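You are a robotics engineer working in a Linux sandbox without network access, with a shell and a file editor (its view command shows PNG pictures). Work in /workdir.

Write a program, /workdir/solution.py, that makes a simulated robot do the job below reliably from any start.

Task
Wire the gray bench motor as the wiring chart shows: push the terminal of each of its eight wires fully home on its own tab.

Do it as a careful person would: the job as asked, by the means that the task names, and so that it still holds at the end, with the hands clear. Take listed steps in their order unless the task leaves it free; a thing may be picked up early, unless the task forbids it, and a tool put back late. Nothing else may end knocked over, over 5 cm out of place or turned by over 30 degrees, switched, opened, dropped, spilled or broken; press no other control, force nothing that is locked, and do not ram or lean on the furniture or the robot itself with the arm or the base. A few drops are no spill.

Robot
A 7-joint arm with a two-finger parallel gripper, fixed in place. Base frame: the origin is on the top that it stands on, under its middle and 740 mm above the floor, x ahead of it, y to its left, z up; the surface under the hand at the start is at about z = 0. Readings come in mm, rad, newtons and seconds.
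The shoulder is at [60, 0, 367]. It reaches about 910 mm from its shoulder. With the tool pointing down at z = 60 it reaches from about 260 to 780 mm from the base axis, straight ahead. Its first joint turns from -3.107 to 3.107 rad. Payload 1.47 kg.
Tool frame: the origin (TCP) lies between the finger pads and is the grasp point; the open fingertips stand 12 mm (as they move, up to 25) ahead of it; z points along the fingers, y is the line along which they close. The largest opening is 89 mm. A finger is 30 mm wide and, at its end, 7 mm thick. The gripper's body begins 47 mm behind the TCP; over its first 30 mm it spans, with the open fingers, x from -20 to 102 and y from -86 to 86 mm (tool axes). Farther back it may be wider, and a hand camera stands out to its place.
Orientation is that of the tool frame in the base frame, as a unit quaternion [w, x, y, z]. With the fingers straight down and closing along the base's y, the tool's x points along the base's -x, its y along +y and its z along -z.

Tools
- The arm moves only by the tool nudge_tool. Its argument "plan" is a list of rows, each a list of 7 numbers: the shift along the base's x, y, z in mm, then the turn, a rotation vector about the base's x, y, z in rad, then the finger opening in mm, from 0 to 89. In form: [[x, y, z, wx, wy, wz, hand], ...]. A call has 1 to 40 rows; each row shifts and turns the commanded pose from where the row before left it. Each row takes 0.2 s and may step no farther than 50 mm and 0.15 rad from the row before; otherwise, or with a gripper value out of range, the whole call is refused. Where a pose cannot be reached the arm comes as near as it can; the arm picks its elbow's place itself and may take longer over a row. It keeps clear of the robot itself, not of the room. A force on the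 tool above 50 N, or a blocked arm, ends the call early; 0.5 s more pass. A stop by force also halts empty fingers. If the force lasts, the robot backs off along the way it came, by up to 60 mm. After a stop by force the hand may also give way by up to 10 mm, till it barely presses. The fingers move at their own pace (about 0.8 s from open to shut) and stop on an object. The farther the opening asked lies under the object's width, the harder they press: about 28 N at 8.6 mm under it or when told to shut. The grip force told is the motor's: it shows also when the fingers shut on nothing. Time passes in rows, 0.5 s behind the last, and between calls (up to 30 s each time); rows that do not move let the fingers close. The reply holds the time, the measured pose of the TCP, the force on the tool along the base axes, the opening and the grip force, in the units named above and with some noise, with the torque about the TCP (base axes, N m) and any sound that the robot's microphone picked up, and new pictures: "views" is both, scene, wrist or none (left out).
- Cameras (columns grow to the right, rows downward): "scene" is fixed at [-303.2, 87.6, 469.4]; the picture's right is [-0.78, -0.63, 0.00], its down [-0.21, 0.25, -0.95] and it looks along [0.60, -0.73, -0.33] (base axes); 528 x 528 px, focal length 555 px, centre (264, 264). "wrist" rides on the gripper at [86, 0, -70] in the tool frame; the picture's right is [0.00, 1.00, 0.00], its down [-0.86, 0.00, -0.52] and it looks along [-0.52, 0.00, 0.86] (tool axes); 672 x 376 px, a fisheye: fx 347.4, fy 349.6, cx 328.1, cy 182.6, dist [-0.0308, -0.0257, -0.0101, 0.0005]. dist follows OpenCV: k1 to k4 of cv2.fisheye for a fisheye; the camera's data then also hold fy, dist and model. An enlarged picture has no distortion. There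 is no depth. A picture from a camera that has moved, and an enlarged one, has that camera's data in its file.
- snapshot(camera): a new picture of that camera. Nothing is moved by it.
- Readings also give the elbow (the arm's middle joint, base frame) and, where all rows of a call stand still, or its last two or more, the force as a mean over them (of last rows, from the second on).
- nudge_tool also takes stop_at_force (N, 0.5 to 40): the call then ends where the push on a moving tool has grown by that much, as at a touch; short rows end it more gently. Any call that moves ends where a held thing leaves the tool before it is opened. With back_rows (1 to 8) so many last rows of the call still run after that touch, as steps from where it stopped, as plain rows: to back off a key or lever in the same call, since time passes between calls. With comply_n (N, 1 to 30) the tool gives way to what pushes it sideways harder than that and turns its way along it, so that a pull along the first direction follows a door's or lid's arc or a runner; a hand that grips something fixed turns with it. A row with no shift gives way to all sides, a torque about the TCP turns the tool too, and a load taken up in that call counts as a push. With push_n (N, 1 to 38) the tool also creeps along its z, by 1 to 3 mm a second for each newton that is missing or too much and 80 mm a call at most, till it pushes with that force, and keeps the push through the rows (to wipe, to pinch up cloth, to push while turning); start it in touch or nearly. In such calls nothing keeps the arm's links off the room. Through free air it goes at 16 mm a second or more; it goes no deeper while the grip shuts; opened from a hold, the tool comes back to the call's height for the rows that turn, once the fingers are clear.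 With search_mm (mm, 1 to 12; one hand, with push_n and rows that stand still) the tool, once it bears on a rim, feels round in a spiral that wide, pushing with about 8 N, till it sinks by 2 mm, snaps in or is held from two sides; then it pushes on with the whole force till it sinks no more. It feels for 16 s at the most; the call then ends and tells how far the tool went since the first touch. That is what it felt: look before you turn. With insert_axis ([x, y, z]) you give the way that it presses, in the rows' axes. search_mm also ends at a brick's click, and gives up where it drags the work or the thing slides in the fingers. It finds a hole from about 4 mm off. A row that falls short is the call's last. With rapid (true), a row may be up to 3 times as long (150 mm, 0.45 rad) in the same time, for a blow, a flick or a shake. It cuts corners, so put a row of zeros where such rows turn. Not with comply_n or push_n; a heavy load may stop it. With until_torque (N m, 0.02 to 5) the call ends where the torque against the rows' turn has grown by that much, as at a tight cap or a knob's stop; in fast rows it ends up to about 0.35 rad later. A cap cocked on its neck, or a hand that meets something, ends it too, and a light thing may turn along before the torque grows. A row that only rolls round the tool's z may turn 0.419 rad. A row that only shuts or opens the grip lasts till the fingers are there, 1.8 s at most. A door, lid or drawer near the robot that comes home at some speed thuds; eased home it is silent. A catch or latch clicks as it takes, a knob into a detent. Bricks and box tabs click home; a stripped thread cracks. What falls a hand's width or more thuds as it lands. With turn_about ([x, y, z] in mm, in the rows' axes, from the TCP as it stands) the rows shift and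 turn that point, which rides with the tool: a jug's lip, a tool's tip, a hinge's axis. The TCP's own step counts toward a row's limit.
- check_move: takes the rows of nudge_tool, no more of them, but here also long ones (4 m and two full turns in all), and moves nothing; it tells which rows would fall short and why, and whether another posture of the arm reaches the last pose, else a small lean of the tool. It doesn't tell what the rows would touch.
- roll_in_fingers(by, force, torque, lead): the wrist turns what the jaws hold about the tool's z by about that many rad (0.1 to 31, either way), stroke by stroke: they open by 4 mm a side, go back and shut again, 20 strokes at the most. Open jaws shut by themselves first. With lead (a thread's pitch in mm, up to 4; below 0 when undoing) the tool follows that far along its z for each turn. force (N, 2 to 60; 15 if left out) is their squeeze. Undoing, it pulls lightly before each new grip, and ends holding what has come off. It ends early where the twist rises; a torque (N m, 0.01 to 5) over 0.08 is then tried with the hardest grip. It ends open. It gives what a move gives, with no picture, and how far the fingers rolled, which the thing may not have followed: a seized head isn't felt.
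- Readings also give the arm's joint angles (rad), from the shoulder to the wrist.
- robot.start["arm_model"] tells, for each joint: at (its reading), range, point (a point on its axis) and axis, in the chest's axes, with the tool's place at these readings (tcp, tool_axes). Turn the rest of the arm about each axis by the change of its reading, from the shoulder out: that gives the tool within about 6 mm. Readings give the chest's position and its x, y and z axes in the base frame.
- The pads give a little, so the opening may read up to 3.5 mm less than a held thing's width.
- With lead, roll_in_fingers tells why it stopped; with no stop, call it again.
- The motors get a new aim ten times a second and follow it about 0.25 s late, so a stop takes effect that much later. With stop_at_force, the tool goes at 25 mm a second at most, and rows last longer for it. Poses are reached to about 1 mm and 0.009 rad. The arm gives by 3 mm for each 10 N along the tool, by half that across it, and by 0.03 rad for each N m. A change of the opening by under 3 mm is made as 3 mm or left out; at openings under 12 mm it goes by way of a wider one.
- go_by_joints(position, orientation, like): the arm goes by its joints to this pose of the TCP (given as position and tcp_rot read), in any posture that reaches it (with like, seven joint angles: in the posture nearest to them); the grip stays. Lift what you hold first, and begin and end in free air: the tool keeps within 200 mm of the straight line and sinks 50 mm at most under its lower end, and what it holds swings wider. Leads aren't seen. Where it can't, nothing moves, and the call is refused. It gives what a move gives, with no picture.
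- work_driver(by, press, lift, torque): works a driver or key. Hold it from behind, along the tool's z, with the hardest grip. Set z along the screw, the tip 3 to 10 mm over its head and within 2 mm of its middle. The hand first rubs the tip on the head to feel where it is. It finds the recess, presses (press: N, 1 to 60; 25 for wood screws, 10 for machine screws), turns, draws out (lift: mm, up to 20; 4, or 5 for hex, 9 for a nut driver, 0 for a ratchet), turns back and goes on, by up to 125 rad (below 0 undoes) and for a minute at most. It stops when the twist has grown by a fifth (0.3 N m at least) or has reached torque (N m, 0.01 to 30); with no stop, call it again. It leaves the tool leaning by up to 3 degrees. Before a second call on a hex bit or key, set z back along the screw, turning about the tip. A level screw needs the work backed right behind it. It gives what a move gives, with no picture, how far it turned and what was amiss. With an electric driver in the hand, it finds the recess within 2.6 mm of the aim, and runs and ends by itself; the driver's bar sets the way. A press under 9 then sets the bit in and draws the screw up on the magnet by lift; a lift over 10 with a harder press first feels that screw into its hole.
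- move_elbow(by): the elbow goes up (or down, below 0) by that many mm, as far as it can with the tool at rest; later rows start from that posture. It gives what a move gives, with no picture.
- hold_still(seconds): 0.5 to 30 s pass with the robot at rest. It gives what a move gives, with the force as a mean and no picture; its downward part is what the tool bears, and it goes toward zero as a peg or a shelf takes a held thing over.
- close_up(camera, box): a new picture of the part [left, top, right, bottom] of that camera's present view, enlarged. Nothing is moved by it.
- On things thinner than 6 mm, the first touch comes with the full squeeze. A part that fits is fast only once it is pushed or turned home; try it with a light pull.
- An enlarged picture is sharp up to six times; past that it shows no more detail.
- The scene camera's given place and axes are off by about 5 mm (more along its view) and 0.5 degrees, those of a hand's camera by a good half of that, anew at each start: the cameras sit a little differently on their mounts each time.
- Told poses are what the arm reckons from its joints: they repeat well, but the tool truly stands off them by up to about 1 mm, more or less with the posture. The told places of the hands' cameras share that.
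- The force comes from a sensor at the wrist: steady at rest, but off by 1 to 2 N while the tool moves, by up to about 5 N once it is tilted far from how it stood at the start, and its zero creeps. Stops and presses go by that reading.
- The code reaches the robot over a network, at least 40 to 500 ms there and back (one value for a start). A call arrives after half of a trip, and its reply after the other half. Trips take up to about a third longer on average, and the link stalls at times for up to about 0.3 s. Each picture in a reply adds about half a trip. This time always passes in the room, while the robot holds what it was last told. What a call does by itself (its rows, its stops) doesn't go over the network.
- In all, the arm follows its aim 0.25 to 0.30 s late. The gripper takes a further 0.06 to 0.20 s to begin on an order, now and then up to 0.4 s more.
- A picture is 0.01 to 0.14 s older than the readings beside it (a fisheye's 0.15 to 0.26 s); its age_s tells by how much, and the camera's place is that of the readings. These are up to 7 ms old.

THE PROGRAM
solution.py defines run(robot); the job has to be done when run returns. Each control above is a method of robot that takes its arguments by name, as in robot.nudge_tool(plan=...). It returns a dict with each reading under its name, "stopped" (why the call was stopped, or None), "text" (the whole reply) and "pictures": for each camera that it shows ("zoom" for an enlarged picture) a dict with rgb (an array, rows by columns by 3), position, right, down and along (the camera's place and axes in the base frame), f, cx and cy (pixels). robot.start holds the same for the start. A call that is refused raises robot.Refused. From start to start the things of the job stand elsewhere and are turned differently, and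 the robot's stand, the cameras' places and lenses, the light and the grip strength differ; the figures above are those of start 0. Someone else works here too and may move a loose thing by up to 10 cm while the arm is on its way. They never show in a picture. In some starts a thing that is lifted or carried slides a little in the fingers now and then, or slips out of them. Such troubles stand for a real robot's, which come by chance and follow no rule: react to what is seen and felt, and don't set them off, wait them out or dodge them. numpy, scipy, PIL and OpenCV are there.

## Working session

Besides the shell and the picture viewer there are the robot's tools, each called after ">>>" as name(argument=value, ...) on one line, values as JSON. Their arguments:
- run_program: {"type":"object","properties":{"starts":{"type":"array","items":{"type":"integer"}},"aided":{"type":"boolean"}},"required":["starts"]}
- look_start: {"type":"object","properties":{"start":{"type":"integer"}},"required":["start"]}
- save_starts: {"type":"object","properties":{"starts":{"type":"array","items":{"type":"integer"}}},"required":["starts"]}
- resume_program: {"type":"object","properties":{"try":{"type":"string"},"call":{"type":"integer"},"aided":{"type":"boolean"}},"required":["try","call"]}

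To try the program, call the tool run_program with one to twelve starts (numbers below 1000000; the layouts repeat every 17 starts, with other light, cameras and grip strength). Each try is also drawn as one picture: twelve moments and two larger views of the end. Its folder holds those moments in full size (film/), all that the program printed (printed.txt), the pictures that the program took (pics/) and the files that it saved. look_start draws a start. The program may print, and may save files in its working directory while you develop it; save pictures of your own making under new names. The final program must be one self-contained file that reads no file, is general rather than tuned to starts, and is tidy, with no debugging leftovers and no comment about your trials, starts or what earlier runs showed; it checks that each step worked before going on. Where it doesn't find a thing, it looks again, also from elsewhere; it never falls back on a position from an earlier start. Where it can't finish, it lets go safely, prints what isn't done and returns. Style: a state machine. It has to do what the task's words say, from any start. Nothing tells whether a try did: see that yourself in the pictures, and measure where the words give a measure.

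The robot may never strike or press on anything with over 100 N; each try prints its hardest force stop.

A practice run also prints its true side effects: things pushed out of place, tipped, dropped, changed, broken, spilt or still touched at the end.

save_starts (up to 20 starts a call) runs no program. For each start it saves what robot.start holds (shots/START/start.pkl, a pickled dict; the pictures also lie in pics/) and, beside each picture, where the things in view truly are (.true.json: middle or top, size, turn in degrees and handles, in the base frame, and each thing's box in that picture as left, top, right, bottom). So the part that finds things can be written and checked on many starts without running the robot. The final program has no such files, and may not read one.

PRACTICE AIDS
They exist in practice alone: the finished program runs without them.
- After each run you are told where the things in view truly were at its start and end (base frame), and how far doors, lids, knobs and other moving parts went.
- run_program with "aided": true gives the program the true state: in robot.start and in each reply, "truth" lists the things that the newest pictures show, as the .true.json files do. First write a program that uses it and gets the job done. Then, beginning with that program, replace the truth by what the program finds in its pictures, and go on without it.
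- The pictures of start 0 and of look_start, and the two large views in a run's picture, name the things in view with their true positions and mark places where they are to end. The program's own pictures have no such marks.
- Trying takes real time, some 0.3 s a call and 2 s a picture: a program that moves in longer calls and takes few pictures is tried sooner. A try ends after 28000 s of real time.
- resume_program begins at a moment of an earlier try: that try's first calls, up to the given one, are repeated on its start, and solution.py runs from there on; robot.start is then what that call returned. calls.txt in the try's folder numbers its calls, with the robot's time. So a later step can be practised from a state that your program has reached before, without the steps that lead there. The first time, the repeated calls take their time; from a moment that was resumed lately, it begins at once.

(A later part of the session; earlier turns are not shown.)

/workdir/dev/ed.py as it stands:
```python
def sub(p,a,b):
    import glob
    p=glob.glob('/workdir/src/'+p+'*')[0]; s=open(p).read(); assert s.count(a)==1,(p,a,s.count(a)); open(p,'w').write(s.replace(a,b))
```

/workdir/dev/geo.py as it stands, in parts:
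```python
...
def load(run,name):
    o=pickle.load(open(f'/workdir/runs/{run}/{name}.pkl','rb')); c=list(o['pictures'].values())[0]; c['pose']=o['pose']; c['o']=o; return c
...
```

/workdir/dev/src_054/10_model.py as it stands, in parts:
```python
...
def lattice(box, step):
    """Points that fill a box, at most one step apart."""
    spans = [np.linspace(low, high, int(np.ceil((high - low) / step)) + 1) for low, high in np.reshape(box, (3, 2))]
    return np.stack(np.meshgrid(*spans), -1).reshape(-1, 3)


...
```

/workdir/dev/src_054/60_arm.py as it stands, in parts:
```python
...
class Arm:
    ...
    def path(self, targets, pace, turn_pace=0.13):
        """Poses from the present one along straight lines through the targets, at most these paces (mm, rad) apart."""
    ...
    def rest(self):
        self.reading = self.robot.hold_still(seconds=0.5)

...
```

>>> run_program(starts=[93808,567840,599053,341555,325086,137511,874858,590086,5077,306607,219850,734040])

```text
start 93808: the program ran to its end; ended at 894 s after 526 calls; force stops 0; side effects: none; picture: runs/055_start93808/film.png
truly, at the start (base frame, mm): white motor wire middle [447.0, 273.0, 12.0]; white spade terminal middle [500.0, 259.0, 3.0], turned -88.0 degrees; black motor wire middle [428.0, 248.0, 9.0]; black spade terminal middle [493.0, 202.0, 3.0], turned -88.0 degrees; green motor wire middle [405.0, 218.0, 8.0]; green spade terminal middle [471.0, 128.0, 3.0], turned -90.0 degrees; red motor wire middle [637.0, 274.0, 13.0]; red spade terminal middle [592.0, 271.0, 3.0], turned 97.0 degrees; orange motor wire middle [676.0, 265.0, 10.0]; orange spade terminal middle [646.0, 226.0, 3.0], turned 89.0 degrees; brown motor wire middle [661.0, 240.0, 9.0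]; brown spade terminal middle [582.0, 200.0, 3.0], turned 87.0 degrees; blue motor wire middle [703.0, 233.0, 7.0]; blue spade terminal middle [636.0, 178.0, 3.0], turned 90.0 degrees; yellow motor wire middle [695.0, 220.0, 6.0]; yellow spade terminal middle [585.0, 160.0, 3.0], turned 98.0 degrees
truly, at the end (base frame, mm): white motor wire middle [497.0, 260.0, 61.0]; white spade terminal middle [528.0, 295.0, 98.0], turned 0.0 degrees; black motor wire middle [470.0, 252.0, 45.0]; black spade terminal middle [498.0, 295.0, 98.0], turned 0.0 degrees; green motor wire middle [518.0, 243.0, 38.0]; green spade terminal middle [590.0, 295.0, 98.0], turned 0.0 degrees; red motor wire middle [599.0, 267.0, 36.0]; red spade terminal middle [571.0, 295.0, 56.0], turned 0.0 degrees; orange motor wire middle [624.0, 256.0, 32.0]; orange spade terminal middle [601.0, 295.0, 56.0], turned 0.0 degrees; brown motor wire middle [598.0, 248.0, 24.0]; brown spade terminal middle [541.0, 295.0, 56.0], turned 0.0 degrees; blue motor wire middle [614.0, 242.0, 37.0]; blue spade terminal middle [558.0, 295.0, 98.0], turned 0.0 degrees; yellow motor wire middle [597.0, 225.0, 17.0]; yellow spade terminal middle [511.0, 295.0, 56.0], turned 0.0 degrees
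All eight terminals are home.

start 567840: the program ran to its end; ended at 1270 s after 691 calls; force stops 0; side effects: none; picture: runs/055_start567840/film.png
truly, at the start (base frame, mm): white motor wire middle [325.0, -380.0, 12.0]; white spade terminal middle [305.0, -408.0, 3.0], turned -175.0 degrees; black motor wire middle [312.0, -386.0, 10.0]; black spade terminal middle [279.0, -466.0, 3.0], turned 174.0 degrees; green motor wire middle [269.0, -366.0, 8.0]; green spade terminal middle [175.0, -440.0, 3.0], turned -174.0 degrees; red motor wire middle [327.0, -598.0, 14.0]; red spade terminal middle [312.0, -559.0, 3.0], turned 6.0 degrees; orange motor wire middle [317.0, -627.0, 10.0]; orange spade terminal middle [282.0, -598.0, 3.0], turned -2.0 degrees; brown motor wire middle [307.0, -624.0, 8.0]; brown spade terminal middle [280.0, -552.0, 3.0], turned -5.0 degrees; blue motor wire middle [284.0, -630.0, 7.0]; blue spade terminal middle [232.0, -538.0, 3.0], turned 2.0 degrees; yellow motor wire middle [254.0, -642.0, 6.0]; yellow spade terminal middle [163.0, -539.0, 3.0], turned -3.0 degrees
truly, at the end (base frame, mm): white motor wire middle [311.0, -451.0, 65.0]; white spade terminal middle [346.0, -478.0, 98.0], turned -90.0 degrees; black motor wire middle [306.0, -424.0, 39.0]; black spade terminal middle [346.0, -448.0, 98.0], turned -90.0 degrees; green motor wire middle [297.0, -455.0, 40.0]; green spade terminal middle [346.0, -540.0, 98.0], turned -90.0 degrees; red motor wire middle [317.0, -555.0, 42.0]; red spade terminal middle [346.0, -521.0, 56.0], turned -90.0 degrees; orange motor wire middle [305.0, -573.0, 40.0]; orange spade terminal middle [346.0, -551.0, 56.0], turned -90.0 degrees; brown motor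 wire middle [297.0, -545.0, 23.0]; brown spade terminal middle [346.0, -491.0, 56.0], turned -89.0 degrees; blue motor wire middle [296.0, -573.0, 36.0]; blue spade terminal middle [346.0, -508.0, 98.0], turned -89.0 degrees; yellow motor wire middle [280.0, -550.0, 17.0]; yellow spade terminal middle [346.0, -461.0, 56.0], turned -89.0 degrees
All eight terminals are home.

start 599053: the program ran to its end; ended at 790 s after 439 calls; force stops 0; side effects: none; picture: runs/055_start599053/film.png
truly, at the start (base frame, mm): white motor wire middle [321.0, -382.0, 13.0]; white spade terminal middle [286.0, -415.0, 3.0], turned -177.0 degrees; black motor wire middle [302.0, -360.0, 9.0]; black spade terminal middle [249.0, -403.0, 3.0], turned 180.0 degrees; green motor wire middle [257.0, -383.0, 9.0]; green spade terminal middle [173.0, -475.0, 3.0], turned -179.0 degrees; red motor wire middle [328.0, -606.0, 15.0]; red spade terminal middle [306.0, -574.0, 3.0], turned -1.0 degrees; orange motor wire middle [309.0, -607.0, 10.0]; orange spade terminal middle [276.0, -550.0, 3.0], turned -4.0 degrees; brown motor wire middle [295.0, -626.0, 8.0]; brown spade terminal middle [246.0, -560.0, 3.0], turned 1.0 degrees; blue motor wire middle [279.0, -644.0, 7.0]; blue spade terminal middle [216.0, -567.0, 3.0], turned 3.0 degrees; yellow motor wire middle [257.0, -654.0, 6.0]; yellow spade terminal middle [168.0, -563.0, 3.0], turned -7.0 degrees
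truly, at the end (base frame, mm): white motor wire middle [310.0, -443.0, 67.0]; white spade terminal middle [346.0, -478.0, 98.0], turned -90.0 degrees; black motor wire middle [301.0, -420.0, 50.0]; black spade terminal middle [346.0, -448.0, 98.0], turned -90.0 degrees; green motor wire middle [294.0, -466.0, 38.0]; green spade terminal middle [346.0, -540.0, 98.0], turned -90.0 degrees; red motor wire middle [315.0, -550.0, 43.0]; red spade terminal middle [346.0, -521.0, 56.0], turned -90.0 degrees; orange motor wire middle [307.0, -573.0, 28.0]; orange spade terminal middle [346.0, -551.0, 56.0], turned -90.0 degrees; brown motor wire middle [299.0, -550.0, 23.0]; brown spade terminal middle [346.0, -491.0, 56.0], turned -90.0 degrees; blue motor wire middle [294.0, -569.0, 36.0]; blue spade terminal middle [346.0, -508.0, 98.0], turned -90.0 degrees; yellow motor wire middle [278.0, -546.0, 17.0]; yellow spade terminal middle [346.0, -461.0, 56.0], turned -90.0 degrees
All eight terminals are home.

start 341555: the program ran to its end; ended at 840 s after 505 calls; force stops 0; side effects: none; picture: runs/055_start341555/film.png
truly, at the start (base frame, mm): white motor wire middle [281.0, -434.0, 13.0]; white spade terminal middle [262.0, -473.0, 3.0], turned 173.0 degrees; black motor wire middle [260.0, -426.0, 9.0]; black spade terminal middle [225.0, -491.0, 3.0], turned 176.0 degrees; green motor wire middle [214.0, -432.0, 8.0]; green spade terminal middle [141.0, -526.0, 3.0], turned -173.0 degrees; red motor wire middle [286.0, -664.0, 18.0]; red spade terminal middle [260.0, -646.0, 3.0], turned 4.0 degrees; orange motor wire middle [259.0, -657.0, 10.0]; orange spade terminal middle [227.0, -599.0, 3.0], turned 1.0 degrees; brown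 motor wire middle [248.0, -691.0, 8.0]; brown spade terminal middle [207.0, -646.0, 3.0], turned -5.0 degrees; blue motor wire middle [226.0, -681.0, 8.0]; blue spade terminal middle [169.0, -592.0, 3.0], turned -8.0 degrees; yellow motor wire middle [209.0, -689.0, 6.0]; yellow spade terminal middle [129.0, -580.0, 3.0], turned -8.0 degrees
truly, at the end (base frame, mm): white motor wire middle [261.0, -501.0, 59.0]; white spade terminal middle [295.0, -528.0, 98.0], turned -90.0 degrees; black motor wire middle [252.0, -474.0, 44.0]; black spade terminal middle [296.0, -498.0, 98.0], turned -90.0 degrees; green motor wire middle [245.0, -513.0, 37.0]; green spade terminal middle [296.0, -590.0, 98.0], turned -90.0 degrees; red motor wire middle [265.0, -598.0, 46.0]; red spade terminal middle [296.0, -571.0, 56.0], turned -90.0 degrees; orange motor wire middle [259.0, -626.0, 26.0]; orange spade terminal middle [296.0, -601.0, 56.0], turned -90.0 degrees; brown motor wire middle [245.0, -594.0, 32.0]; brown spade terminal middle [296.0, -541.0, 56.0], turned -90.0 degrees; blue motor wire middle [246.0, -623.0, 36.0]; blue spade terminal middle [296.0, -558.0, 98.0], turned -90.0 degrees; yellow motor wire middle [230.0, -602.0, 17.0]; yellow spade terminal middle [296.0, -511.0, 56.0], turned -90.0 degrees
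All eight terminals are home.

start 325086: the program ran to its end; ended at 1119 s after 675 calls; force stops 0; side effects: none; picture: runs/055_start325086/film.png
truly, at the start (base frame, mm): white motor wire middle [274.0, -391.0, 12.0]; white spade terminal middle [255.0, -438.0, 3.0], turned -175.0 degrees; black motor wire middle [255.0, -386.0, 9.0]; black spade terminal middle [225.0, -460.0, 3.0], turned 175.0 degrees; green motor wire middle [223.0, -361.0, 8.0]; green spade terminal middle [138.0, -438.0, 3.0], turned 173.0 degrees; red motor wire middle [274.0, -590.0, 13.0]; red spade terminal middle [272.0, -547.0, 3.0], turned -3.0 degrees; orange motor wire middle [256.0, -596.0, 10.0]; orange spade terminal middle [235.0, -530.0, 3.0], turned -1.0 degrees; brown motor wire middle [249.0, -636.0, 8.0]; brown spade terminal middle [207.0, -580.0, 3.0], turned -8.0 degrees; blue motor wire middle [229.0, -638.0, 7.0]; blue spade terminal middle [170.0, -553.0, 3.0], turned -6.0 degrees; yellow motor wire middle [212.0, -650.0, 6.0]; yellow spade terminal middle [137.0, -549.0, 3.0], turned 0.0 degrees
truly, at the end (base frame, mm): white motor wire middle [260.0, -447.0, 64.0]; white spade terminal middle [296.0, -478.0, 98.0], turned -90.0 degrees; black motor wire middle [252.0, -423.0, 44.0]; black spade terminal middle [296.0, -448.0, 98.0], turned -90.0 degrees; green motor wire middle [243.0, -468.0, 37.0]; green spade terminal middle [296.0, -540.0, 98.0], turned -90.0 degrees; red motor wire middle [269.0, -555.0, 38.0]; red spade terminal middle [296.0, -521.0, 56.0], turned -90.0 degrees; orange motor wire middle [259.0, -573.0, 25.0]; orange spade terminal middle [296.0, -551.0, 56.0], turned -90.0 degrees; brown motor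 wire middle [246.0, -547.0, 27.0]; brown spade terminal middle [296.0, -491.0, 56.0], turned -90.0 degrees; blue motor wire middle [243.0, -570.0, 36.0]; blue spade terminal middle [296.0, -508.0, 98.0], turned -90.0 degrees; yellow motor wire middle [228.0, -546.0, 17.0]; yellow spade terminal middle [296.0, -461.0, 56.0], turned -90.0 degrees
The step carry did not work: stopped in row 10: the held thing left the tool; the commanded pose is now the measured one
All eight terminals are home.

start 137511: the program ran to its end; ended at 869 s after 534 calls; force stops 0; side effects: none; picture: runs/055_start137511/film.png
truly, at the start (base frame, mm): white motor wire middle [319.0, -406.0, 12.0]; white spade terminal middle [313.0, -465.0, 3.0], turned -174.0 degrees; black motor wire middle [291.0, -382.0, 9.0]; black spade terminal middle [239.0, -449.0, 3.0], turned -178.0 degrees; green motor wire middle [266.0, -374.0, 7.0]; green spade terminal middle [191.0, -461.0, 3.0], turned -175.0 degrees; red motor wire middle [341.0, -612.0, 21.0]; red spade terminal middle [335.0, -584.0, 3.0], turned 0.0 degrees; orange motor wire middle [314.0, -611.0, 10.0]; orange spade terminal middle [280.0, -557.0, 3.0], turned 5.0 degrees; brown motor wire middle [294.0, -618.0, 8.0]; brown spade terminal middle [249.0, -544.0, 3.0], turned 0.0 degrees; blue motor wire middle [280.0, -655.0, 7.0]; blue spade terminal middle [222.0, -593.0, 3.0], turned 3.0 degrees; yellow motor wire middle [253.0, -637.0, 7.0]; yellow spade terminal middle [183.0, -527.0, 3.0], turned 2.0 degrees
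truly, at the end (base frame, mm): white motor wire middle [311.0, -448.0, 58.0]; white spade terminal middle [346.0, -478.0, 98.0], turned -89.0 degrees; black motor wire middle [302.0, -420.0, 46.0]; black spade terminal middle [346.0, -448.0, 98.0], turned -90.0 degrees; green motor wire middle [295.0, -461.0, 39.0]; green spade terminal middle [346.0, -540.0, 98.0], turned -90.0 degrees; red motor wire middle [317.0, -550.0, 43.0]; red spade terminal middle [346.0, -521.0, 56.0], turned -90.0 degrees; orange motor wire middle [309.0, -578.0, 27.0]; orange spade terminal middle [346.0, -551.0, 56.0], turned -90.0 degrees; brown motor wire middle [299.0, -547.0, 23.0]; brown spade terminal middle [346.0, -491.0, 56.0], turned -90.0 degrees; blue motor wire middle [294.0, -564.0, 36.0]; blue spade terminal middle [346.0, -508.0, 98.0], turned -90.0 degrees; yellow motor wire middle [277.0, -543.0, 17.0]; yellow spade terminal middle [346.0, -461.0, 56.0], turned -90.0 degrees
All eight terminals are home.

start 874858: the program ran to its end; ended at 1139 s after 608 calls; force stops 0; side effects: none; picture: runs/055_start874858/film.png
truly, at the start (base frame, mm): white motor wire middle [258.0, -361.0, 12.0]; white spade terminal middle [231.0, -422.0, 3.0], turned 178.0 degrees; black motor wire middle [252.0, -317.0, 9.0]; black spade terminal middle [208.0, -370.0, 3.0], turned -173.0 degrees; green motor wire middle [226.0, -306.0, 8.0]; green spade terminal middle [159.0, -380.0, 3.0], turned 179.0 degrees; red motor wire middle [293.0, -564.0, 22.0]; red spade terminal middle [284.0, -538.0, 3.0], turned 4.0 degrees; orange motor wire middle [260.0, -549.0, 10.0]; orange spade terminal middle [227.0, -483.0, 3.0], turned -6.0 degrees; brown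 motor wire middle [250.0, -587.0, 8.0]; brown spade terminal middle [208.0, -535.0, 3.0], turned 2.0 degrees; blue motor wire middle [230.0, -589.0, 7.0]; blue spade terminal middle [166.0, -504.0, 3.0], turned 4.0 degrees; yellow motor wire middle [203.0, -600.0, 6.0]; yellow spade terminal middle [104.0, -506.0, 3.0], turned -2.0 degrees
truly, at the end (base frame, mm): white motor wire middle [261.0, -398.0, 58.0]; white spade terminal middle [296.0, -428.0, 98.0], turned -90.0 degrees; black motor wire middle [251.0, -367.0, 51.0]; black spade terminal middle [296.0, -398.0, 98.0], turned -90.0 degrees; green motor wire middle [242.0, -423.0, 37.0]; green spade terminal middle [296.0, -490.0, 98.0], turned -90.0 degrees; red motor wire middle [273.0, -511.0, 39.0]; red spade terminal middle [296.0, -471.0, 56.0], turned -90.0 degrees; orange motor wire middle [263.0, -529.0, 26.0]; orange spade terminal middle [296.0, -501.0, 56.0], turned -90.0 degrees; brown motor wire middle [246.0, -497.0, 31.0]; brown spade terminal middle [296.0, -441.0, 56.0], turned -90.0 degrees; blue motor wire middle [245.0, -522.0, 36.0]; blue spade terminal middle [296.0, -458.0, 98.0], turned -90.0 degrees; yellow motor wire middle [229.0, -498.0, 17.0]; yellow spade terminal middle [296.0, -411.0, 56.0], turned -90.0 degrees
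All eight terminals are home.

start 590086: the program ran to its end; ended at 979 s after 533 calls; force stops 0; side effects: none; picture: runs/055_start590086/film.png
truly, at the start (base frame, mm): white motor wire middle [282.0, -393.0, 12.0]; white spade terminal middle [272.0, -442.0, 3.0], turned 176.0 degrees; black motor wire middle [250.0, -372.0, 9.0]; black spade terminal middle [199.0, -431.0, 3.0], turned 177.0 degrees; green motor wire middle [224.0, -368.0, 8.0]; green spade terminal middle [152.0, -454.0, 3.0], turned -179.0 degrees; red motor wire middle [272.0, -578.0, 12.0]; red spade terminal middle [276.0, -530.0, 3.0], turned 4.0 degrees; orange motor wire middle [259.0, -607.0, 10.0]; orange spade terminal middle [233.0, -550.0, 3.0], turned -6.0 degrees; brown motor wire middle [248.0, -635.0, 8.0]; brown spade terminal middle [203.0, -579.0, 3.0], turned -4.0 degrees; blue motor wire middle [231.0, -634.0, 7.0]; blue spade terminal middle [174.0, -546.0, 3.0], turned 4.0 degrees; yellow motor wire middle [210.0, -657.0, 6.0]; yellow spade terminal middle [128.0, -567.0, 3.0], turned -8.0 degrees
truly, at the end (base frame, mm): white motor wire middle [261.0, -449.0, 60.0]; white spade terminal middle [296.0, -478.0, 98.0], turned -90.0 degrees; black motor wire middle [252.0, -421.0, 46.0]; black spade terminal middle [296.0, -448.0, 98.0], turned -90.0 degrees; green motor wire middle [243.0, -468.0, 38.0]; green spade terminal middle [296.0, -540.0, 98.0], turned -90.0 degrees; red motor wire middle [267.0, -550.0, 36.0]; red spade terminal middle [296.0, -521.0, 56.0], turned -90.0 degrees; orange motor wire middle [257.0, -571.0, 27.0]; orange spade terminal middle [296.0, -551.0, 56.0], turned -90.0 degrees; brown motor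 wire middle [248.0, -548.0, 24.0]; brown spade terminal middle [296.0, -491.0, 56.0], turned -90.0 degrees; blue motor wire middle [244.0, -569.0, 35.0]; blue spade terminal middle [296.0, -508.0, 98.0], turned -90.0 degrees; yellow motor wire middle [228.0, -545.0, 17.0]; yellow spade terminal middle [296.0, -461.0, 56.0], turned -90.0 degrees
The step set_down did not work: stopped in row 15: the held thing left the tool; the commanded pose is now the measured one
All eight terminals are home.

start 5077: the program ran to its end; ended at 873 s after 560 calls; force stops 0; side effects: none; picture: runs/055_start5077/film.png
truly, at the start (base frame, mm): white motor wire middle [405.0, 221.0, 12.0]; white spade terminal middle [462.0, 218.0, 3.0], turned -83.0 degrees; black motor wire middle [365.0, 204.0, 9.0]; black spade terminal middle [415.0, 166.0, 3.0], turned -91.0 degrees; green motor wire middle [364.0, 176.0, 8.0]; green spade terminal middle [449.0, 102.0, 3.0], turned -93.0 degrees; red motor wire middle [613.0, 236.0, 18.0]; red spade terminal middle [590.0, 218.0, 3.0], turned 83.0 degrees; orange motor wire middle [616.0, 215.0, 10.0]; orange spade terminal middle [567.0, 186.0, 3.0], turned 89.0 degrees; brown motor wire middle [640.0, 197.0, 8.0]; brown spade terminal middle [594.0, 150.0, 3.0], turned 85.0 degrees; blue motor wire middle [636.0, 181.0, 7.0]; blue spade terminal middle [548.0, 116.0, 3.0], turned 96.0 degrees; yellow motor wire middle [642.0, 154.0, 6.0]; yellow spade terminal middle [539.0, 59.0, 3.0], turned 82.0 degrees
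truly, at the end (base frame, mm): white motor wire middle [449.0, 212.0, 58.0]; white spade terminal middle [478.0, 245.0, 98.0], turned 0.0 degrees; black motor wire middle [425.0, 199.0, 50.0]; black spade terminal middle [448.0, 245.0, 98.0], turned 0.0 degrees; green motor wire middle [469.0, 192.0, 36.0]; green spade terminal middle [540.0, 245.0, 98.0], turned 0.0 degrees; red motor wire middle [550.0, 214.0, 44.0]; red spade terminal middle [521.0, 245.0, 56.0], turned 0.0 degrees; orange motor wire middle [575.0, 205.0, 31.0]; orange spade terminal middle [551.0, 245.0, 56.0], turned 0.0 degrees; brown motor wire middle [540.0, 197.0, 25.0]; brown spade terminal middle [491.0, 245.0, 56.0], turned 0.0 degrees; blue motor wire middle [575.0, 196.0, 36.0]; blue spade terminal middle [508.0, 245.0, 98.0], turned 0.0 degrees; yellow motor wire middle [554.0, 179.0, 17.0]; yellow spade terminal middle [461.0, 245.0, 56.0], turned 0.0 degrees
All eight terminals are home.

start 306607: the program ran to its end; ended at 948 s after 539 calls; force stops 0; side effects: none; picture: runs/055_start306607/film.png
truly, at the start (base frame, mm): white motor wire middle [274.0, -391.0, 12.0]; white spade terminal middle [255.0, -438.0, 3.0], turned -175.0 degrees; black motor wire middle [255.0, -386.0, 9.0]; black spade terminal middle [225.0, -460.0, 3.0], turned 175.0 degrees; green motor wire middle [223.0, -361.0, 8.0]; green spade terminal middle [138.0, -438.0, 3.0], turned 173.0 degrees; red motor wire middle [274.0, -590.0, 13.0]; red spade terminal middle [272.0, -547.0, 3.0], turned -3.0 degrees; orange motor wire middle [256.0, -596.0, 10.0]; orange spade terminal middle [235.0, -530.0, 3.0], turned -1.0 degrees; brown motor wire middle [249.0, -636.0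, 8.0]; brown spade terminal middle [207.0, -580.0, 3.0], turned -8.0 degrees; blue motor wire middle [229.0, -638.0, 7.0]; blue spade terminal middle [170.0, -553.0, 3.0], turned -6.0 degrees; yellow motor wire middle [212.0, -650.0, 6.0]; yellow spade terminal middle [137.0, -549.0, 3.0], turned 0.0 degrees
truly, at the end (base frame, mm): white motor wire middle [261.0, -445.0, 60.0]; white spade terminal middle [296.0, -478.0, 98.0], turned -90.0 degrees; black motor wire middle [253.0, -426.0, 42.0]; black spade terminal middle [296.0, -448.0, 98.0], turned -90.0 degrees; green motor wire middle [243.0, -469.0, 38.0]; green spade terminal middle [296.0, -540.0, 98.0], turned -90.0 degrees; red motor wire middle [269.0, -556.0, 38.0]; red spade terminal middle [296.0, -521.0, 56.0], turned -90.0 degrees; orange motor wire middle [259.0, -572.0, 24.0]; orange spade terminal middle [296.0, -551.0, 56.0], turned -90.0 degrees; brown motor wire middle [246.0, -547.0, 27.0]; brown spade terminal middle [296.0, -491.0, 56.0], turned -90.0 degrees; blue motor wire middle [243.0, -570.0, 36.0]; blue spade terminal middle [296.0, -508.0, 98.0], turned -90.0 degrees; yellow motor wire middle [228.0, -546.0, 17.0]; yellow spade terminal middle [296.0, -461.0, 56.0], turned -90.0 degrees
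All eight terminals are home.

start 219850: the program ran to its end; ended at 864 s after 535 calls; force stops 0; side effects: none; picture: runs/055_start219850/film.png
truly, at the start (base frame, mm): white motor wire middle [324.0, -380.0, 12.0]; white spade terminal middle [305.0, -408.0, 3.0], turned -175.0 degrees; black motor wire middle [312.0, -386.0, 10.0]; black spade terminal middle [279.0, -466.0, 3.0], turned 174.0 degrees; green motor wire middle [269.0, -366.0, 8.0]; green spade terminal middle [175.0, -440.0, 3.0], turned -174.0 degrees; red motor wire middle [326.0, -598.0, 14.0]; red spade terminal middle [312.0, -559.0, 3.0], turned 6.0 degrees; orange motor wire middle [317.0, -627.0, 10.0]; orange spade terminal middle [282.0, -598.0, 3.0], turned -2.0 degrees; brown motor wire middle [307.0, -624.0, 8.0]; brown spade terminal middle [280.0, -552.0, 3.0], turned -5.0 degrees; blue motor wire middle [283.0, -630.0, 7.0]; blue spade terminal middle [231.0, -538.0, 3.0], turned 2.0 degrees; yellow motor wire middle [254.0, -642.0, 6.0]; yellow spade terminal middle [163.0, -539.0, 3.0], turned -3.0 degrees
truly, at the end (base frame, mm): white motor wire middle [310.0, -451.0, 65.0]; white spade terminal middle [346.0, -478.0, 98.0], turned -90.0 degrees; black motor wire middle [306.0, -424.0, 38.0]; black spade terminal middle [346.0, -448.0, 98.0], turned -90.0 degrees; green motor wire middle [296.0, -455.0, 40.0]; green spade terminal middle [346.0, -540.0, 98.0], turned -90.0 degrees; red motor wire middle [316.0, -549.0, 39.0]; red spade terminal middle [346.0, -521.0, 56.0], turned -90.0 degrees; orange motor wire middle [306.0, -575.0, 37.0]; orange spade terminal middle [346.0, -551.0, 56.0], turned -90.0 degrees; brown motor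 wire middle [297.0, -545.0, 24.0]; brown spade terminal middle [346.0, -491.0, 56.0], turned -90.0 degrees; blue motor wire middle [296.0, -573.0, 36.0]; blue spade terminal middle [346.0, -508.0, 98.0], turned -90.0 degrees; yellow motor wire middle [280.0, -550.0, 17.0]; yellow spade terminal middle [346.0, -461.0, 56.0], turned -90.0 degrees
All eight terminals are home.

start 734040: the program ran to its end; ended at 925 s after 561 calls; force stops 0; side effects: none; picture: runs/055_start734040/film.png
truly, at the start (base frame, mm): white motor wire middle [331.0, -341.0, 12.0]; white spade terminal middle [325.0, -389.0, 3.0], turned -180.0 degrees; black motor wire middle [298.0, -331.0, 9.0]; black spade terminal middle [253.0, -400.0, 3.0], turned -175.0 degrees; green motor wire middle [277.0, -312.0, 8.0]; green spade terminal middle [212.0, -393.0, 3.0], turned -179.0 degrees; red motor wire middle [318.0, -538.0, 13.0]; red spade terminal middle [311.0, -493.0, 3.0], turned -8.0 degrees; orange motor wire middle [312.0, -564.0, 10.0]; orange spade terminal middle [281.0, -514.0, 3.0], turned -3.0 degrees; brown motor wire middle [295.0, -571.0, 8.0]; brown spade terminal middle [248.0, -499.0, 3.0], turned 5.0 degrees; blue motor wire middle [278.0, -598.0, 7.0]; blue spade terminal middle [217.0, -527.0, 3.0], turned -2.0 degrees; yellow motor wire middle [263.0, -622.0, 6.0]; yellow spade terminal middle [184.0, -547.0, 3.0], turned -5.0 degrees
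truly, at the end (base frame, mm): white motor wire middle [310.0, -398.0, 63.0]; white spade terminal middle [346.0, -428.0, 98.0], turned -90.0 degrees; black motor wire middle [303.0, -369.0, 45.0]; black spade terminal middle [346.0, -398.0, 98.0], turned -90.0 degrees; green motor wire middle [294.0, -420.0, 37.0]; green spade terminal middle [346.0, -490.0, 98.0], turned -90.0 degrees; red motor wire middle [316.0, -499.0, 38.0]; red spade terminal middle [346.0, -471.0, 56.0], turned -90.0 degrees; orange motor wire middle [306.0, -525.0, 32.0]; orange spade terminal middle [346.0, -501.0, 56.0], turned -90.0 degrees; brown motor wire middle [297.0, -494.0, 23.0]; brown spade terminal middle [346.0, -441.0, 56.0], turned -90.0 degrees; blue motor wire middle [298.0, -525.0, 37.0]; blue spade terminal middle [346.0, -458.0, 98.0], turned -90.0 degrees; yellow motor wire middle [283.0, -501.0, 16.0]; yellow spade terminal middle [346.0, -411.0, 56.0], turned -90.0 degrees
The step carry did not work: stopped in row 14: the held thing left the tool; the commanded pose is now the measured one
All eight terminals are home.
```

```bash
cd /workdir; python - <<'E'
import glob,cv2,numpy as np
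ims=[cv2.imread(p) for p in sorted(glob.glob('runs/055_start341555/pics/*_zoom.png'))[-3:]]
print([i.shape for i in ims])
import json
js=[json.load(open(p)) for p in sorted(glob.glob('runs/055_start341555/pics/*_zoom.json'))[-3:]]
rows=[]
for im,j in zip(ims,js):
    row=[]
    for y in (-498,-528,-558,-590):
        d=np.array([302,y,98.])-j['position']; z=d@j['along']
        u,v=j['cx']+j['f']*(d@j['right'])/z, j['cy']+j['f']*(d@j['down'])/z
        r=j['f']*22/z
        M=np.array([[170/r,0,170-u*170/r],[0,170/r,170-v*170/r]])
        row.append(cv2.warpAffine(im,M,(340,340),flags=cv2.INTER_CUBIC))
    rows.append(np.hstack(row))
cv2.imwrite('v/seat341555.png',np.vstack(rows))
E
```

```text
[(672, 672, 3), (672, 672, 3), (672, 672, 3)]
```

View /workdir/v/seat341555.png

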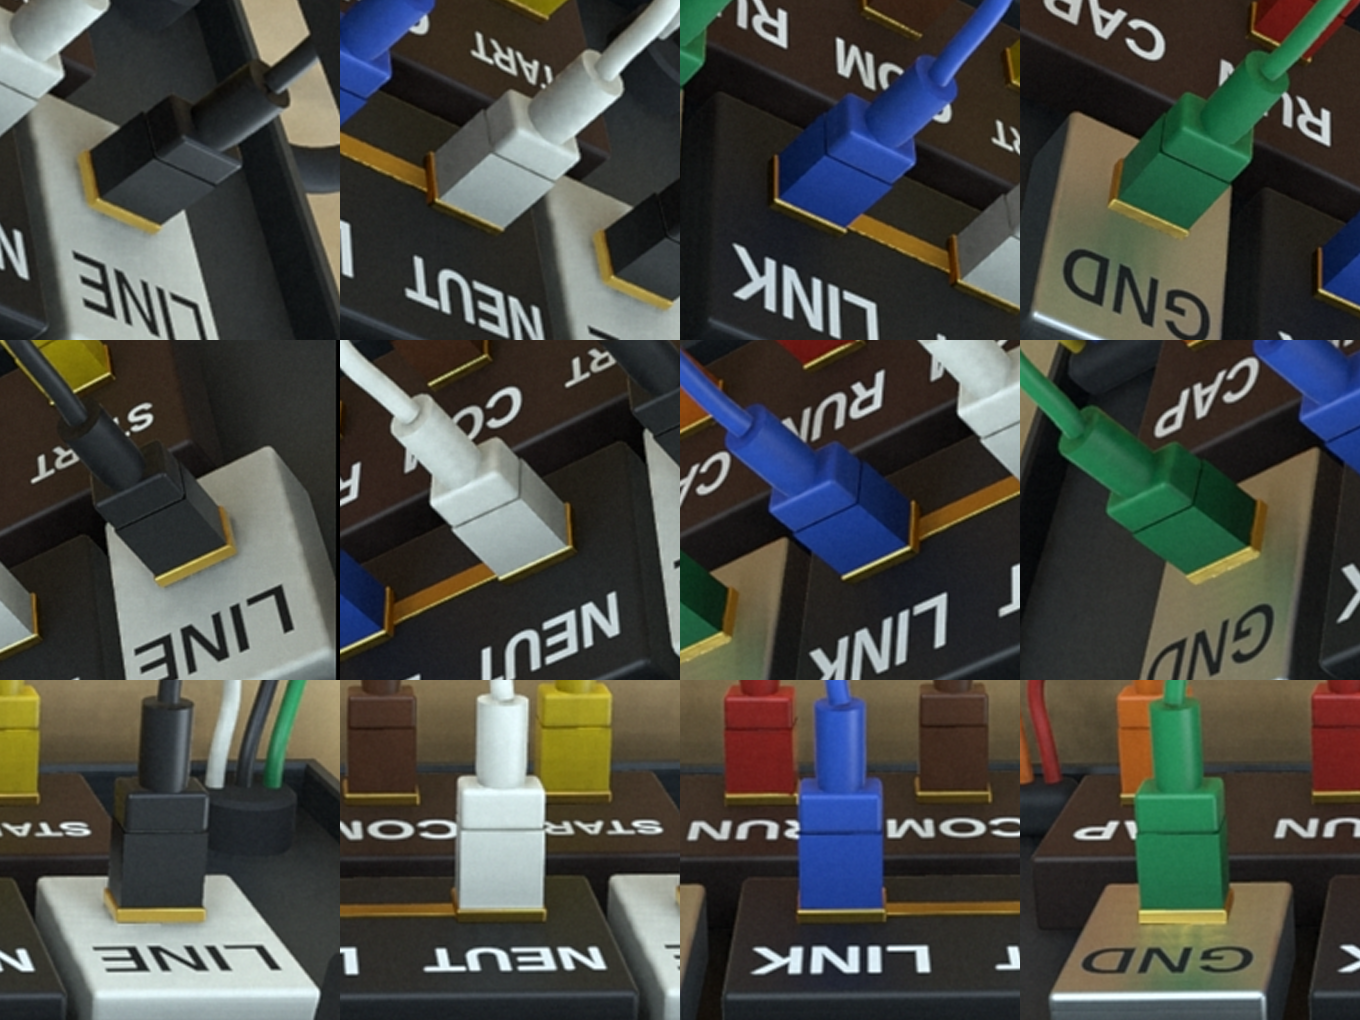

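```bash
cd /workdir; cat > dev/cs.py <<'E'
import sys,glob,json,cv2,numpy as np
ims=[]
for p in sorted(glob.glob(f'/workdir/runs/{sys.argv[1]}/pics/*_zoom.json'))[13:]:
    j=json.load(open(p))
    if j['position'][2]<205:
        im=cv2.imread(p[:-4]+'png'); s=220/max(im.shape[:2]); im=cv2.resize(im,None,fx=s,fy=s,interpolation=cv2.INTER_AREA)
        c=np.zeros((220,220,3),np.uint8); c[:im.shape[0],:im.shape[1]]=im[:220,:220]
        cv2.putText(c,f"{p.split('/')[-1][:3]} z{j['position'][2]:.0f}",(2,14),0,0.5,(255,0,255),1); ims.append(c)
n=8
while len(ims)%n: ims.append(np.zeros_like(ims[0]))
cv2.imwrite('/workdir/v/'+sys.argv[2],np.vstack([np.hstack(ims[i:i+n]) for i in range(0,len(ims),n)]))
E
python dev/cs.py 055_start567840 cs1.png; python dev/cs.py 055_start874858 cs2.png; python dev/cs.py 055_start325086 cs3.png
```

```text
(no output)
```

View /workdir/v/cs1.png

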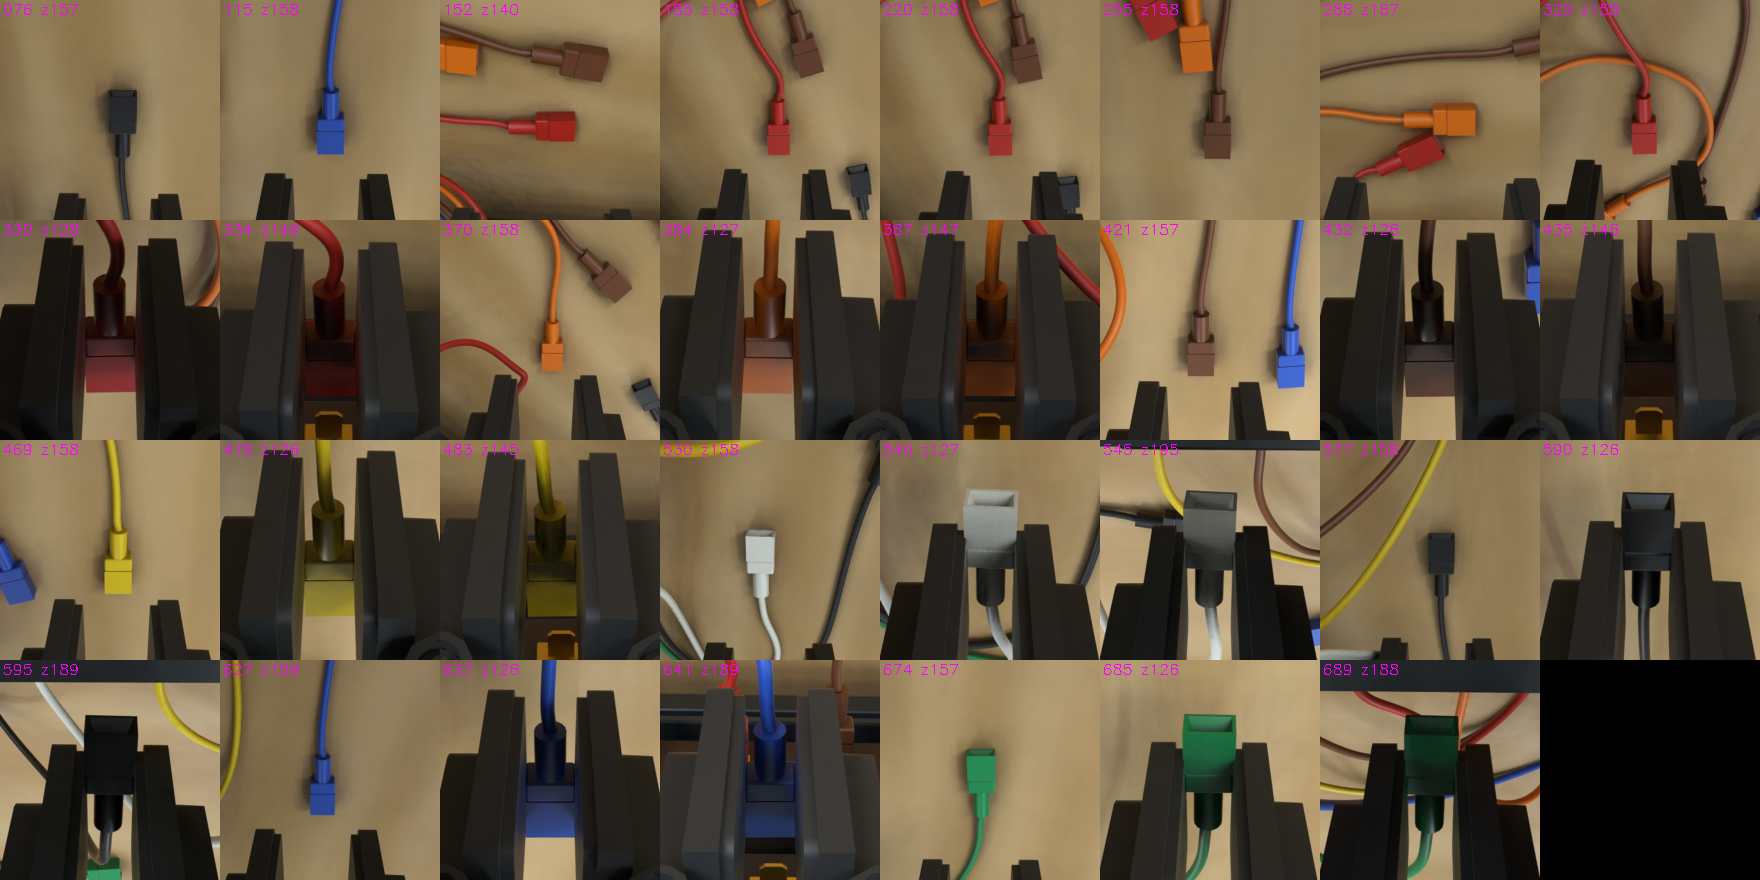

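View /workdir/v/cs2.png

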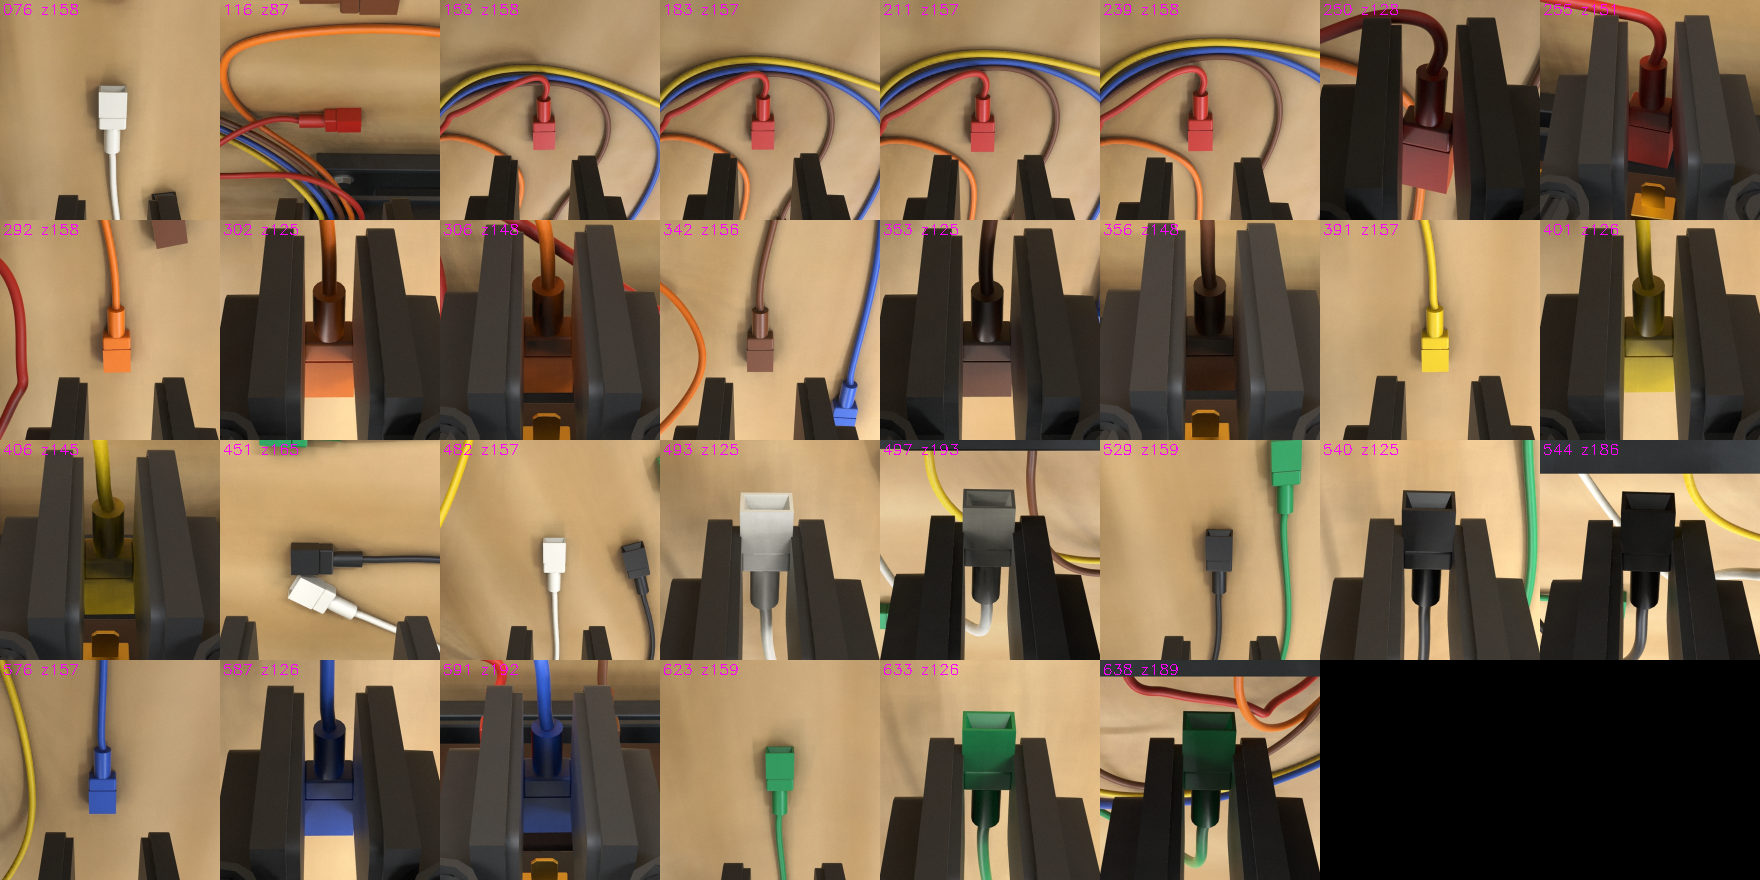

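```bash
cd /workdir; cat > dev/rb.py <<'E'
import glob,re,sys,numpy as np
rows=[]
for d in sorted(sum([glob.glob('runs/'+p) for p in sys.argv[1:]],[])):
    try: L=open(d+'/log.txt').read().split('\n')
    except: continue
    if any('INJECT' in l or 'TWISTED' in l for l in L): continue
    loose={}; tab=None; pend={}; cur=None; rest=None
    for l in L:
        m=re.search(r'\] loose (\{.*\})',l)
        if m:
            new=eval(m[1])
            if rest and tab in loose and tab in new:
                a,b=loose[tab],new[tab]; h=np.radians(a[3]); dv=np.array(rest[:2])-a[:2]
                pend[tab]=dict(run=d[5:].replace('_start',':'),lay=int(d.split('start')[1])%17,tab=tab,frm=(a[0],a[1],a[3]),rest=rest,got=(b[0],b[1],b[3]),fwd=int(dv@[np.cos(h),np.sin(h)]),lat=int(dv@[-np.sin(h),np.cos(h)]))
            loose=new; rest=None; cur=None
        m=re.search(r'\] rest \[\s*(\S+)\s+(\S+).*\] (\S+)',l)
        if m: rest=(int(float(m[1])),int(float(m[2])),int(m[3]))
        m=re.search(r"\] replan (\d) (\w+) \('(\w+)', (\d+)",l)
        if m:
            tab=int(m[1]); cur=pend.pop(tab,None)
            if cur: cur.update(plug=m[2],cost=int(m[4]),down=None,res='--'); rows.append(cur)
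        if cur:
            m=re.search(r'\] down \[\s*\S+\s+\S+\s+(\S+?)\s*\]',l)
            if m: cur['down']=float(m[1])
            if '== lift' in l: cur['res']='lift'
            if '== release' in l: cur['res']='ok'
rows.sort(key=lambda r:r['fwd'])
for r in rows:
    if r['res']!='ok' or (r['down'] or 0)>1.3 or r['fwd']<-25: print(*r.values())
for lo,hi in ((-200,-45),(-45,-25),(-25,0),(0,30),(30,200)):
    s=[r for r in rows if lo<=r['fwd']<hi]
    for up in (0,1):
        t=[r for r in s if (r['tab']>3)==up]; print(lo,hi,'upper' if up else 'lower',len(t),sum(r['res']!='ok' or (r['down'] or 0)>1.3 for r in t))
E
python dev/rb.py '04[0-6]*' '053*'
```

```text
053:488 12 2 (-37, -41, 86) (-88, -138, 135) (-91, -136, 153) -100 44 True 3 -0.19 ok
045:312 6 2 (-74, -6, 74) (-64, -102, 115) (-74, -92, 118) -89 -36 True 37 2.37 ok
044:535759 4 2 (-49, -63, 78) (-58, -150, 118) (-57, -144, 138) -86 -9 True 7 2.68 lift
042:208 4 2 (-42, -65, 68) (-58, -150, 107) (-53, -146, 128) -84 -17 True 3 2.76 ok
053:490 14 2 (-70, -20, 96) (-64, -102, 108) (-68, -85, 119) -82 2 True 3 -0.16 ok
053:492 16 2 (-32, -23, 92) (-70, -96, 114) (-69, -91, 130) -71 40 True 14 -0.21 ok
042:206 2 6 (-131, -80, 90) (-118, -150, 108) (-121, -147, 104) -70 -13 True 9 -0.27 ok
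053:495 2 6 (-131, -80, 90) (-124, -150, 107) (-125, -148, 105) -70 -7 True 8 -0.76 ok
046:410 2 6 (-131, -81, 89) (-124, -150, 107) (-125, -150, 105) -68 -8 True 33 7.23 --
046:407 16 2 (-32, -26, 93) (-70, -96, 114) (-68, -90, 134) -67 41 True 10 0.22 ok
053:497 4 2 (-26, -82, 92) (-70, -150, 104) (-62, -151, 111) -66 46 True 1 4.22 --
045:327 4 2 (-25, -83, 92) (-70, -150, 104) (-63, -145, 127) -65 47 True 24 0.45 ok
046:412 4 2 (-26, -83, 92) (-70, -150, 103) (-68, -146, 117) -65 46 True 74 4.46 --
053:509 16 2 (-33, -25, 92) (-70, -90, 112) (-68, -88, 129) -63 39 True 13 -0.41 ok
046:412 4 5 (-78, 35, -91) (-76, 96, -116) (-85, 89, -120) -61 0 True 3 -0.21 ok
045:305 16 2 (-31, -27, 94) (-70, -90, 112) (-69, -85, 129) -60 43 True 16 1.97 ok
045:310 4 2 (-30, -82, 100) (-70, -150, 110) (-66, -146, 130) -60 51 True 63 -1.24 lift
042:208 4 5 (-78, 34, -91) (-70, 84, -110) (-75, 78, -107) -50 7 True 43 -0.1 ok
044:535759 4 5 (-78, 34, -92) (-70, 84, -110) (-73, 78, -107) -50 6 True 47 -0.35 ok
042:202 15 5 (-46, 41, -84) (-76, 84, -111) (-80, 77, -123) -45 -25 True 26 -0.69 ok
053:493 0 5 (-49, 52, -94) (-76, 96, -120) (-80, 90, -136) -42 -30 True 31 -1.12 ok
046:408 0 5 (-49, 52, -95) (-76, 96, -121) (-80, 88, -131) -41 -30 True 10 2.09 ok
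053:495 2 5 (-49, 56, -88) (-82, 96, -111) (-87, 91, -130) -41 -31 True 19 -0.15 ok
046:410 2 5 (-50, 56, -88) (-70, 96, -112) (-77, 91, -131) -40 -18 True 4 0.64 lift
053:488 12 5 (-55, 68, -85) (-64, 108, -107) (-69, 100, -114) -40 -5 True 63 0.33 ok
053:488 12 6 (-139, -47, 84) (-148, -84, 92) (-150, -80, 87) -37 5 True 1 -0.43 ok
042:204 0 5 (-49, 52, -95) (-70, 90, -118) (-75, 84, -133) -36 -24 True 25 1.98 ok
046:405 14 5 (-34, 67, -88) (-70, 102, -116) (-75, 92, -137) -36 -34 True 6 -0.12 ok
053:508 15 5 (-46, 41, -83) (-94, 72, -106) (-94, 71, -128) -36 -43 True 4 -0.08 ok
053:509 16 5 (-38, 64, -93) (-70, 102, -120) (-73, 102, -137) -36 -33 True 6 -0.66 ok
053:492 16 5 (-38, 64, -95) (-70, 102, -121) (-75, 105, -138) -35 -35 True 5 -0.4 ok
053:491 15 5 (-46, 42, -84) (-94, 72, -107) (-79, 61, -115) -34 -44 True 17 -0.55 ok
046:410 2 5 (-81, 92, -104) (-58, 120, -119) (-62, 117, -116) -32 15 True 51 -0.36 ok
053:484 8 5 (-47, 82, -96) (-58, 114, -114) (-63, 107, -129) -30 -14 True 48 0.03 ok
046:407 16 5 (-37, 64, -94) (-76, 96, -117) (-78, 87, -135) -29 -41 True 4 -0.23 ok
046:416 8 5 (-47, 83, -97) (-58, 114, -115) (-62, 108, -131) -29 -14 True 35 0.76 ok
053:490 14 5 (-35, 67, -90) (-76, 96, -112) (-77, 86, -125) -29 -41 True 7 -0.2 ok
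042:205 1 2 (-49, -104, 107) (-82, -144, 110) (-77, -141, 129) -28 43 True 62 2.77 ok
045:303 14 5 (-34, 68, -89) (-70, 96, -112) (-41, 69, -94) -28 -35 False 158 -0.43 --
046:412 4 4 (-102, 86, -87) (-112, 114, -95) (-116, 109, -97) -28 -8 True 2 -0.21 ok
042:202 15 2 (-24, -78, 89) (-52, -102, 68) (-45, -102, 100) -24 27 False 64 -0.1 --
044:740042 15 2 (-24, -78, 89) (-52, -96, 69) (-44, -95, 101) -18 27 False 68 -0.41 --
042:205 1 2 (-45, -91, 96) (-52, -108, 80) (-49, -104, 107) -16 8 False 64 -0.12 --
042:201 14 5 (-34, 68, -89) (-76, 78, -103) (-61, 70, -111) -10 -41 False 33 -0.86 --
046:410 2 5 (-78, 90, -128) (-76, 96, -132) (-81, 92, -104) -5 -2 True 79 0.36 --
045:310 4 2 (-66, -146, 130) (-64, -150, 132) (-64, -149, 134) -4 1 True 7 1.79 ok
044:535759 4 2 (-57, -144, 138) (-76, -150, 159) (-54, -151, 137) 10 17 True 29 1.58 --
044:535759 4 2 (-54, -150, 137) (-70, -150, 135) (-70, -149, 141) 11 10 True 46 1.52 --
045:312 6 2 (-66, -9, 67) (-82, 12, 67) (-74, -6, 74) 13 22 False 2 -0.28 --
042:208 4 2 (-30, -82, 96) (-52, -60, 54) (-42, -65, 68) 24 19 False 69 -0.2 --
053:490 14 2 (-48, -37, 81) (-82, -6, 106) (-70, -20, 96) 25 38 False 32 -0.36 --
044:535759 4 2 (-25, -82, 92) (-58, -54, 67) (-49, -63, 78) 29 32 False 70 -0.16 --
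042:201 14 2 (-48, -38, 81) (-82, 0, 79) (-62, -17, 89) 32 39 False 29 -0.92 --
045:303 14 2 (-47, -38, 81) (-82, 0, 79) (-74, -12, 95) 32 40 False 17 -0.6 --
042:210 6 2 (-47, -53, 95) (-70, 6, 55) (-62, -4, 72) 60 17 False 17 -0.27 --
045:312 6 2 (-47, -53, 95) (-76, 6, 56) (-66, -9, 67) 61 23 False 20 -0.31 --
044:740042 15 2 (-44, -95, 101) (-64, 0, 54) (-56, -8, 48) 97 1 True 9 -0.71 lift
045:307 1 2 (-45, -91, 95) (-76, 6, 54) (-59, -32, 57) 99 22 True 111 -0.71 lift
-200 -45 lower 13 7
-200 -45 upper 6 1
-45 -25 lower 1 1
-45 -25 upper 20 4
-25 0 lower 11 4
-25 0 upper 16 2
0 30 lower 15 6
0 30 upper 10 0
30 200 lower 15 6
30 200 upper 0 0
```

```bash
cd /workdir; cat dev/stop2.py; cat > /tmp/e.py <<'E'
import sys; sys.path.insert(0,'/workdir/dev')
from ed import sub
sub('50', "lattice((-220, -40, -150, 150, 0, 0), 6)", "lattice((-220, -40, -126, 126, 0, 0), 6)")
E
python /tmp/e.py; python - <<'E'
import glob
used={int(d.split('start')[1]) for d in glob.glob('/workdir/runs/*_start*')}
for L in (4,12,2,6): print(L,[s for s in range(510,700) if s%17==L and s not in used][:8])
E
```

```text
def DEVMAIN(j):
    rel=Job.release
    def release(self):
        nxt=rel(self)
        return self.stand_clear if 2 in self.seated else nxt
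    Job.release=release
    Job.run(j)
4 [514, 531, 548, 565, 582, 599, 616, 633]
12 [522, 539, 556, 573, 590, 607, 624, 641]
2 [512, 529, 546, 563, 580, 597, 614, 631]
6 [516, 533, 550, 567, 584, 601, 618, 635]
```

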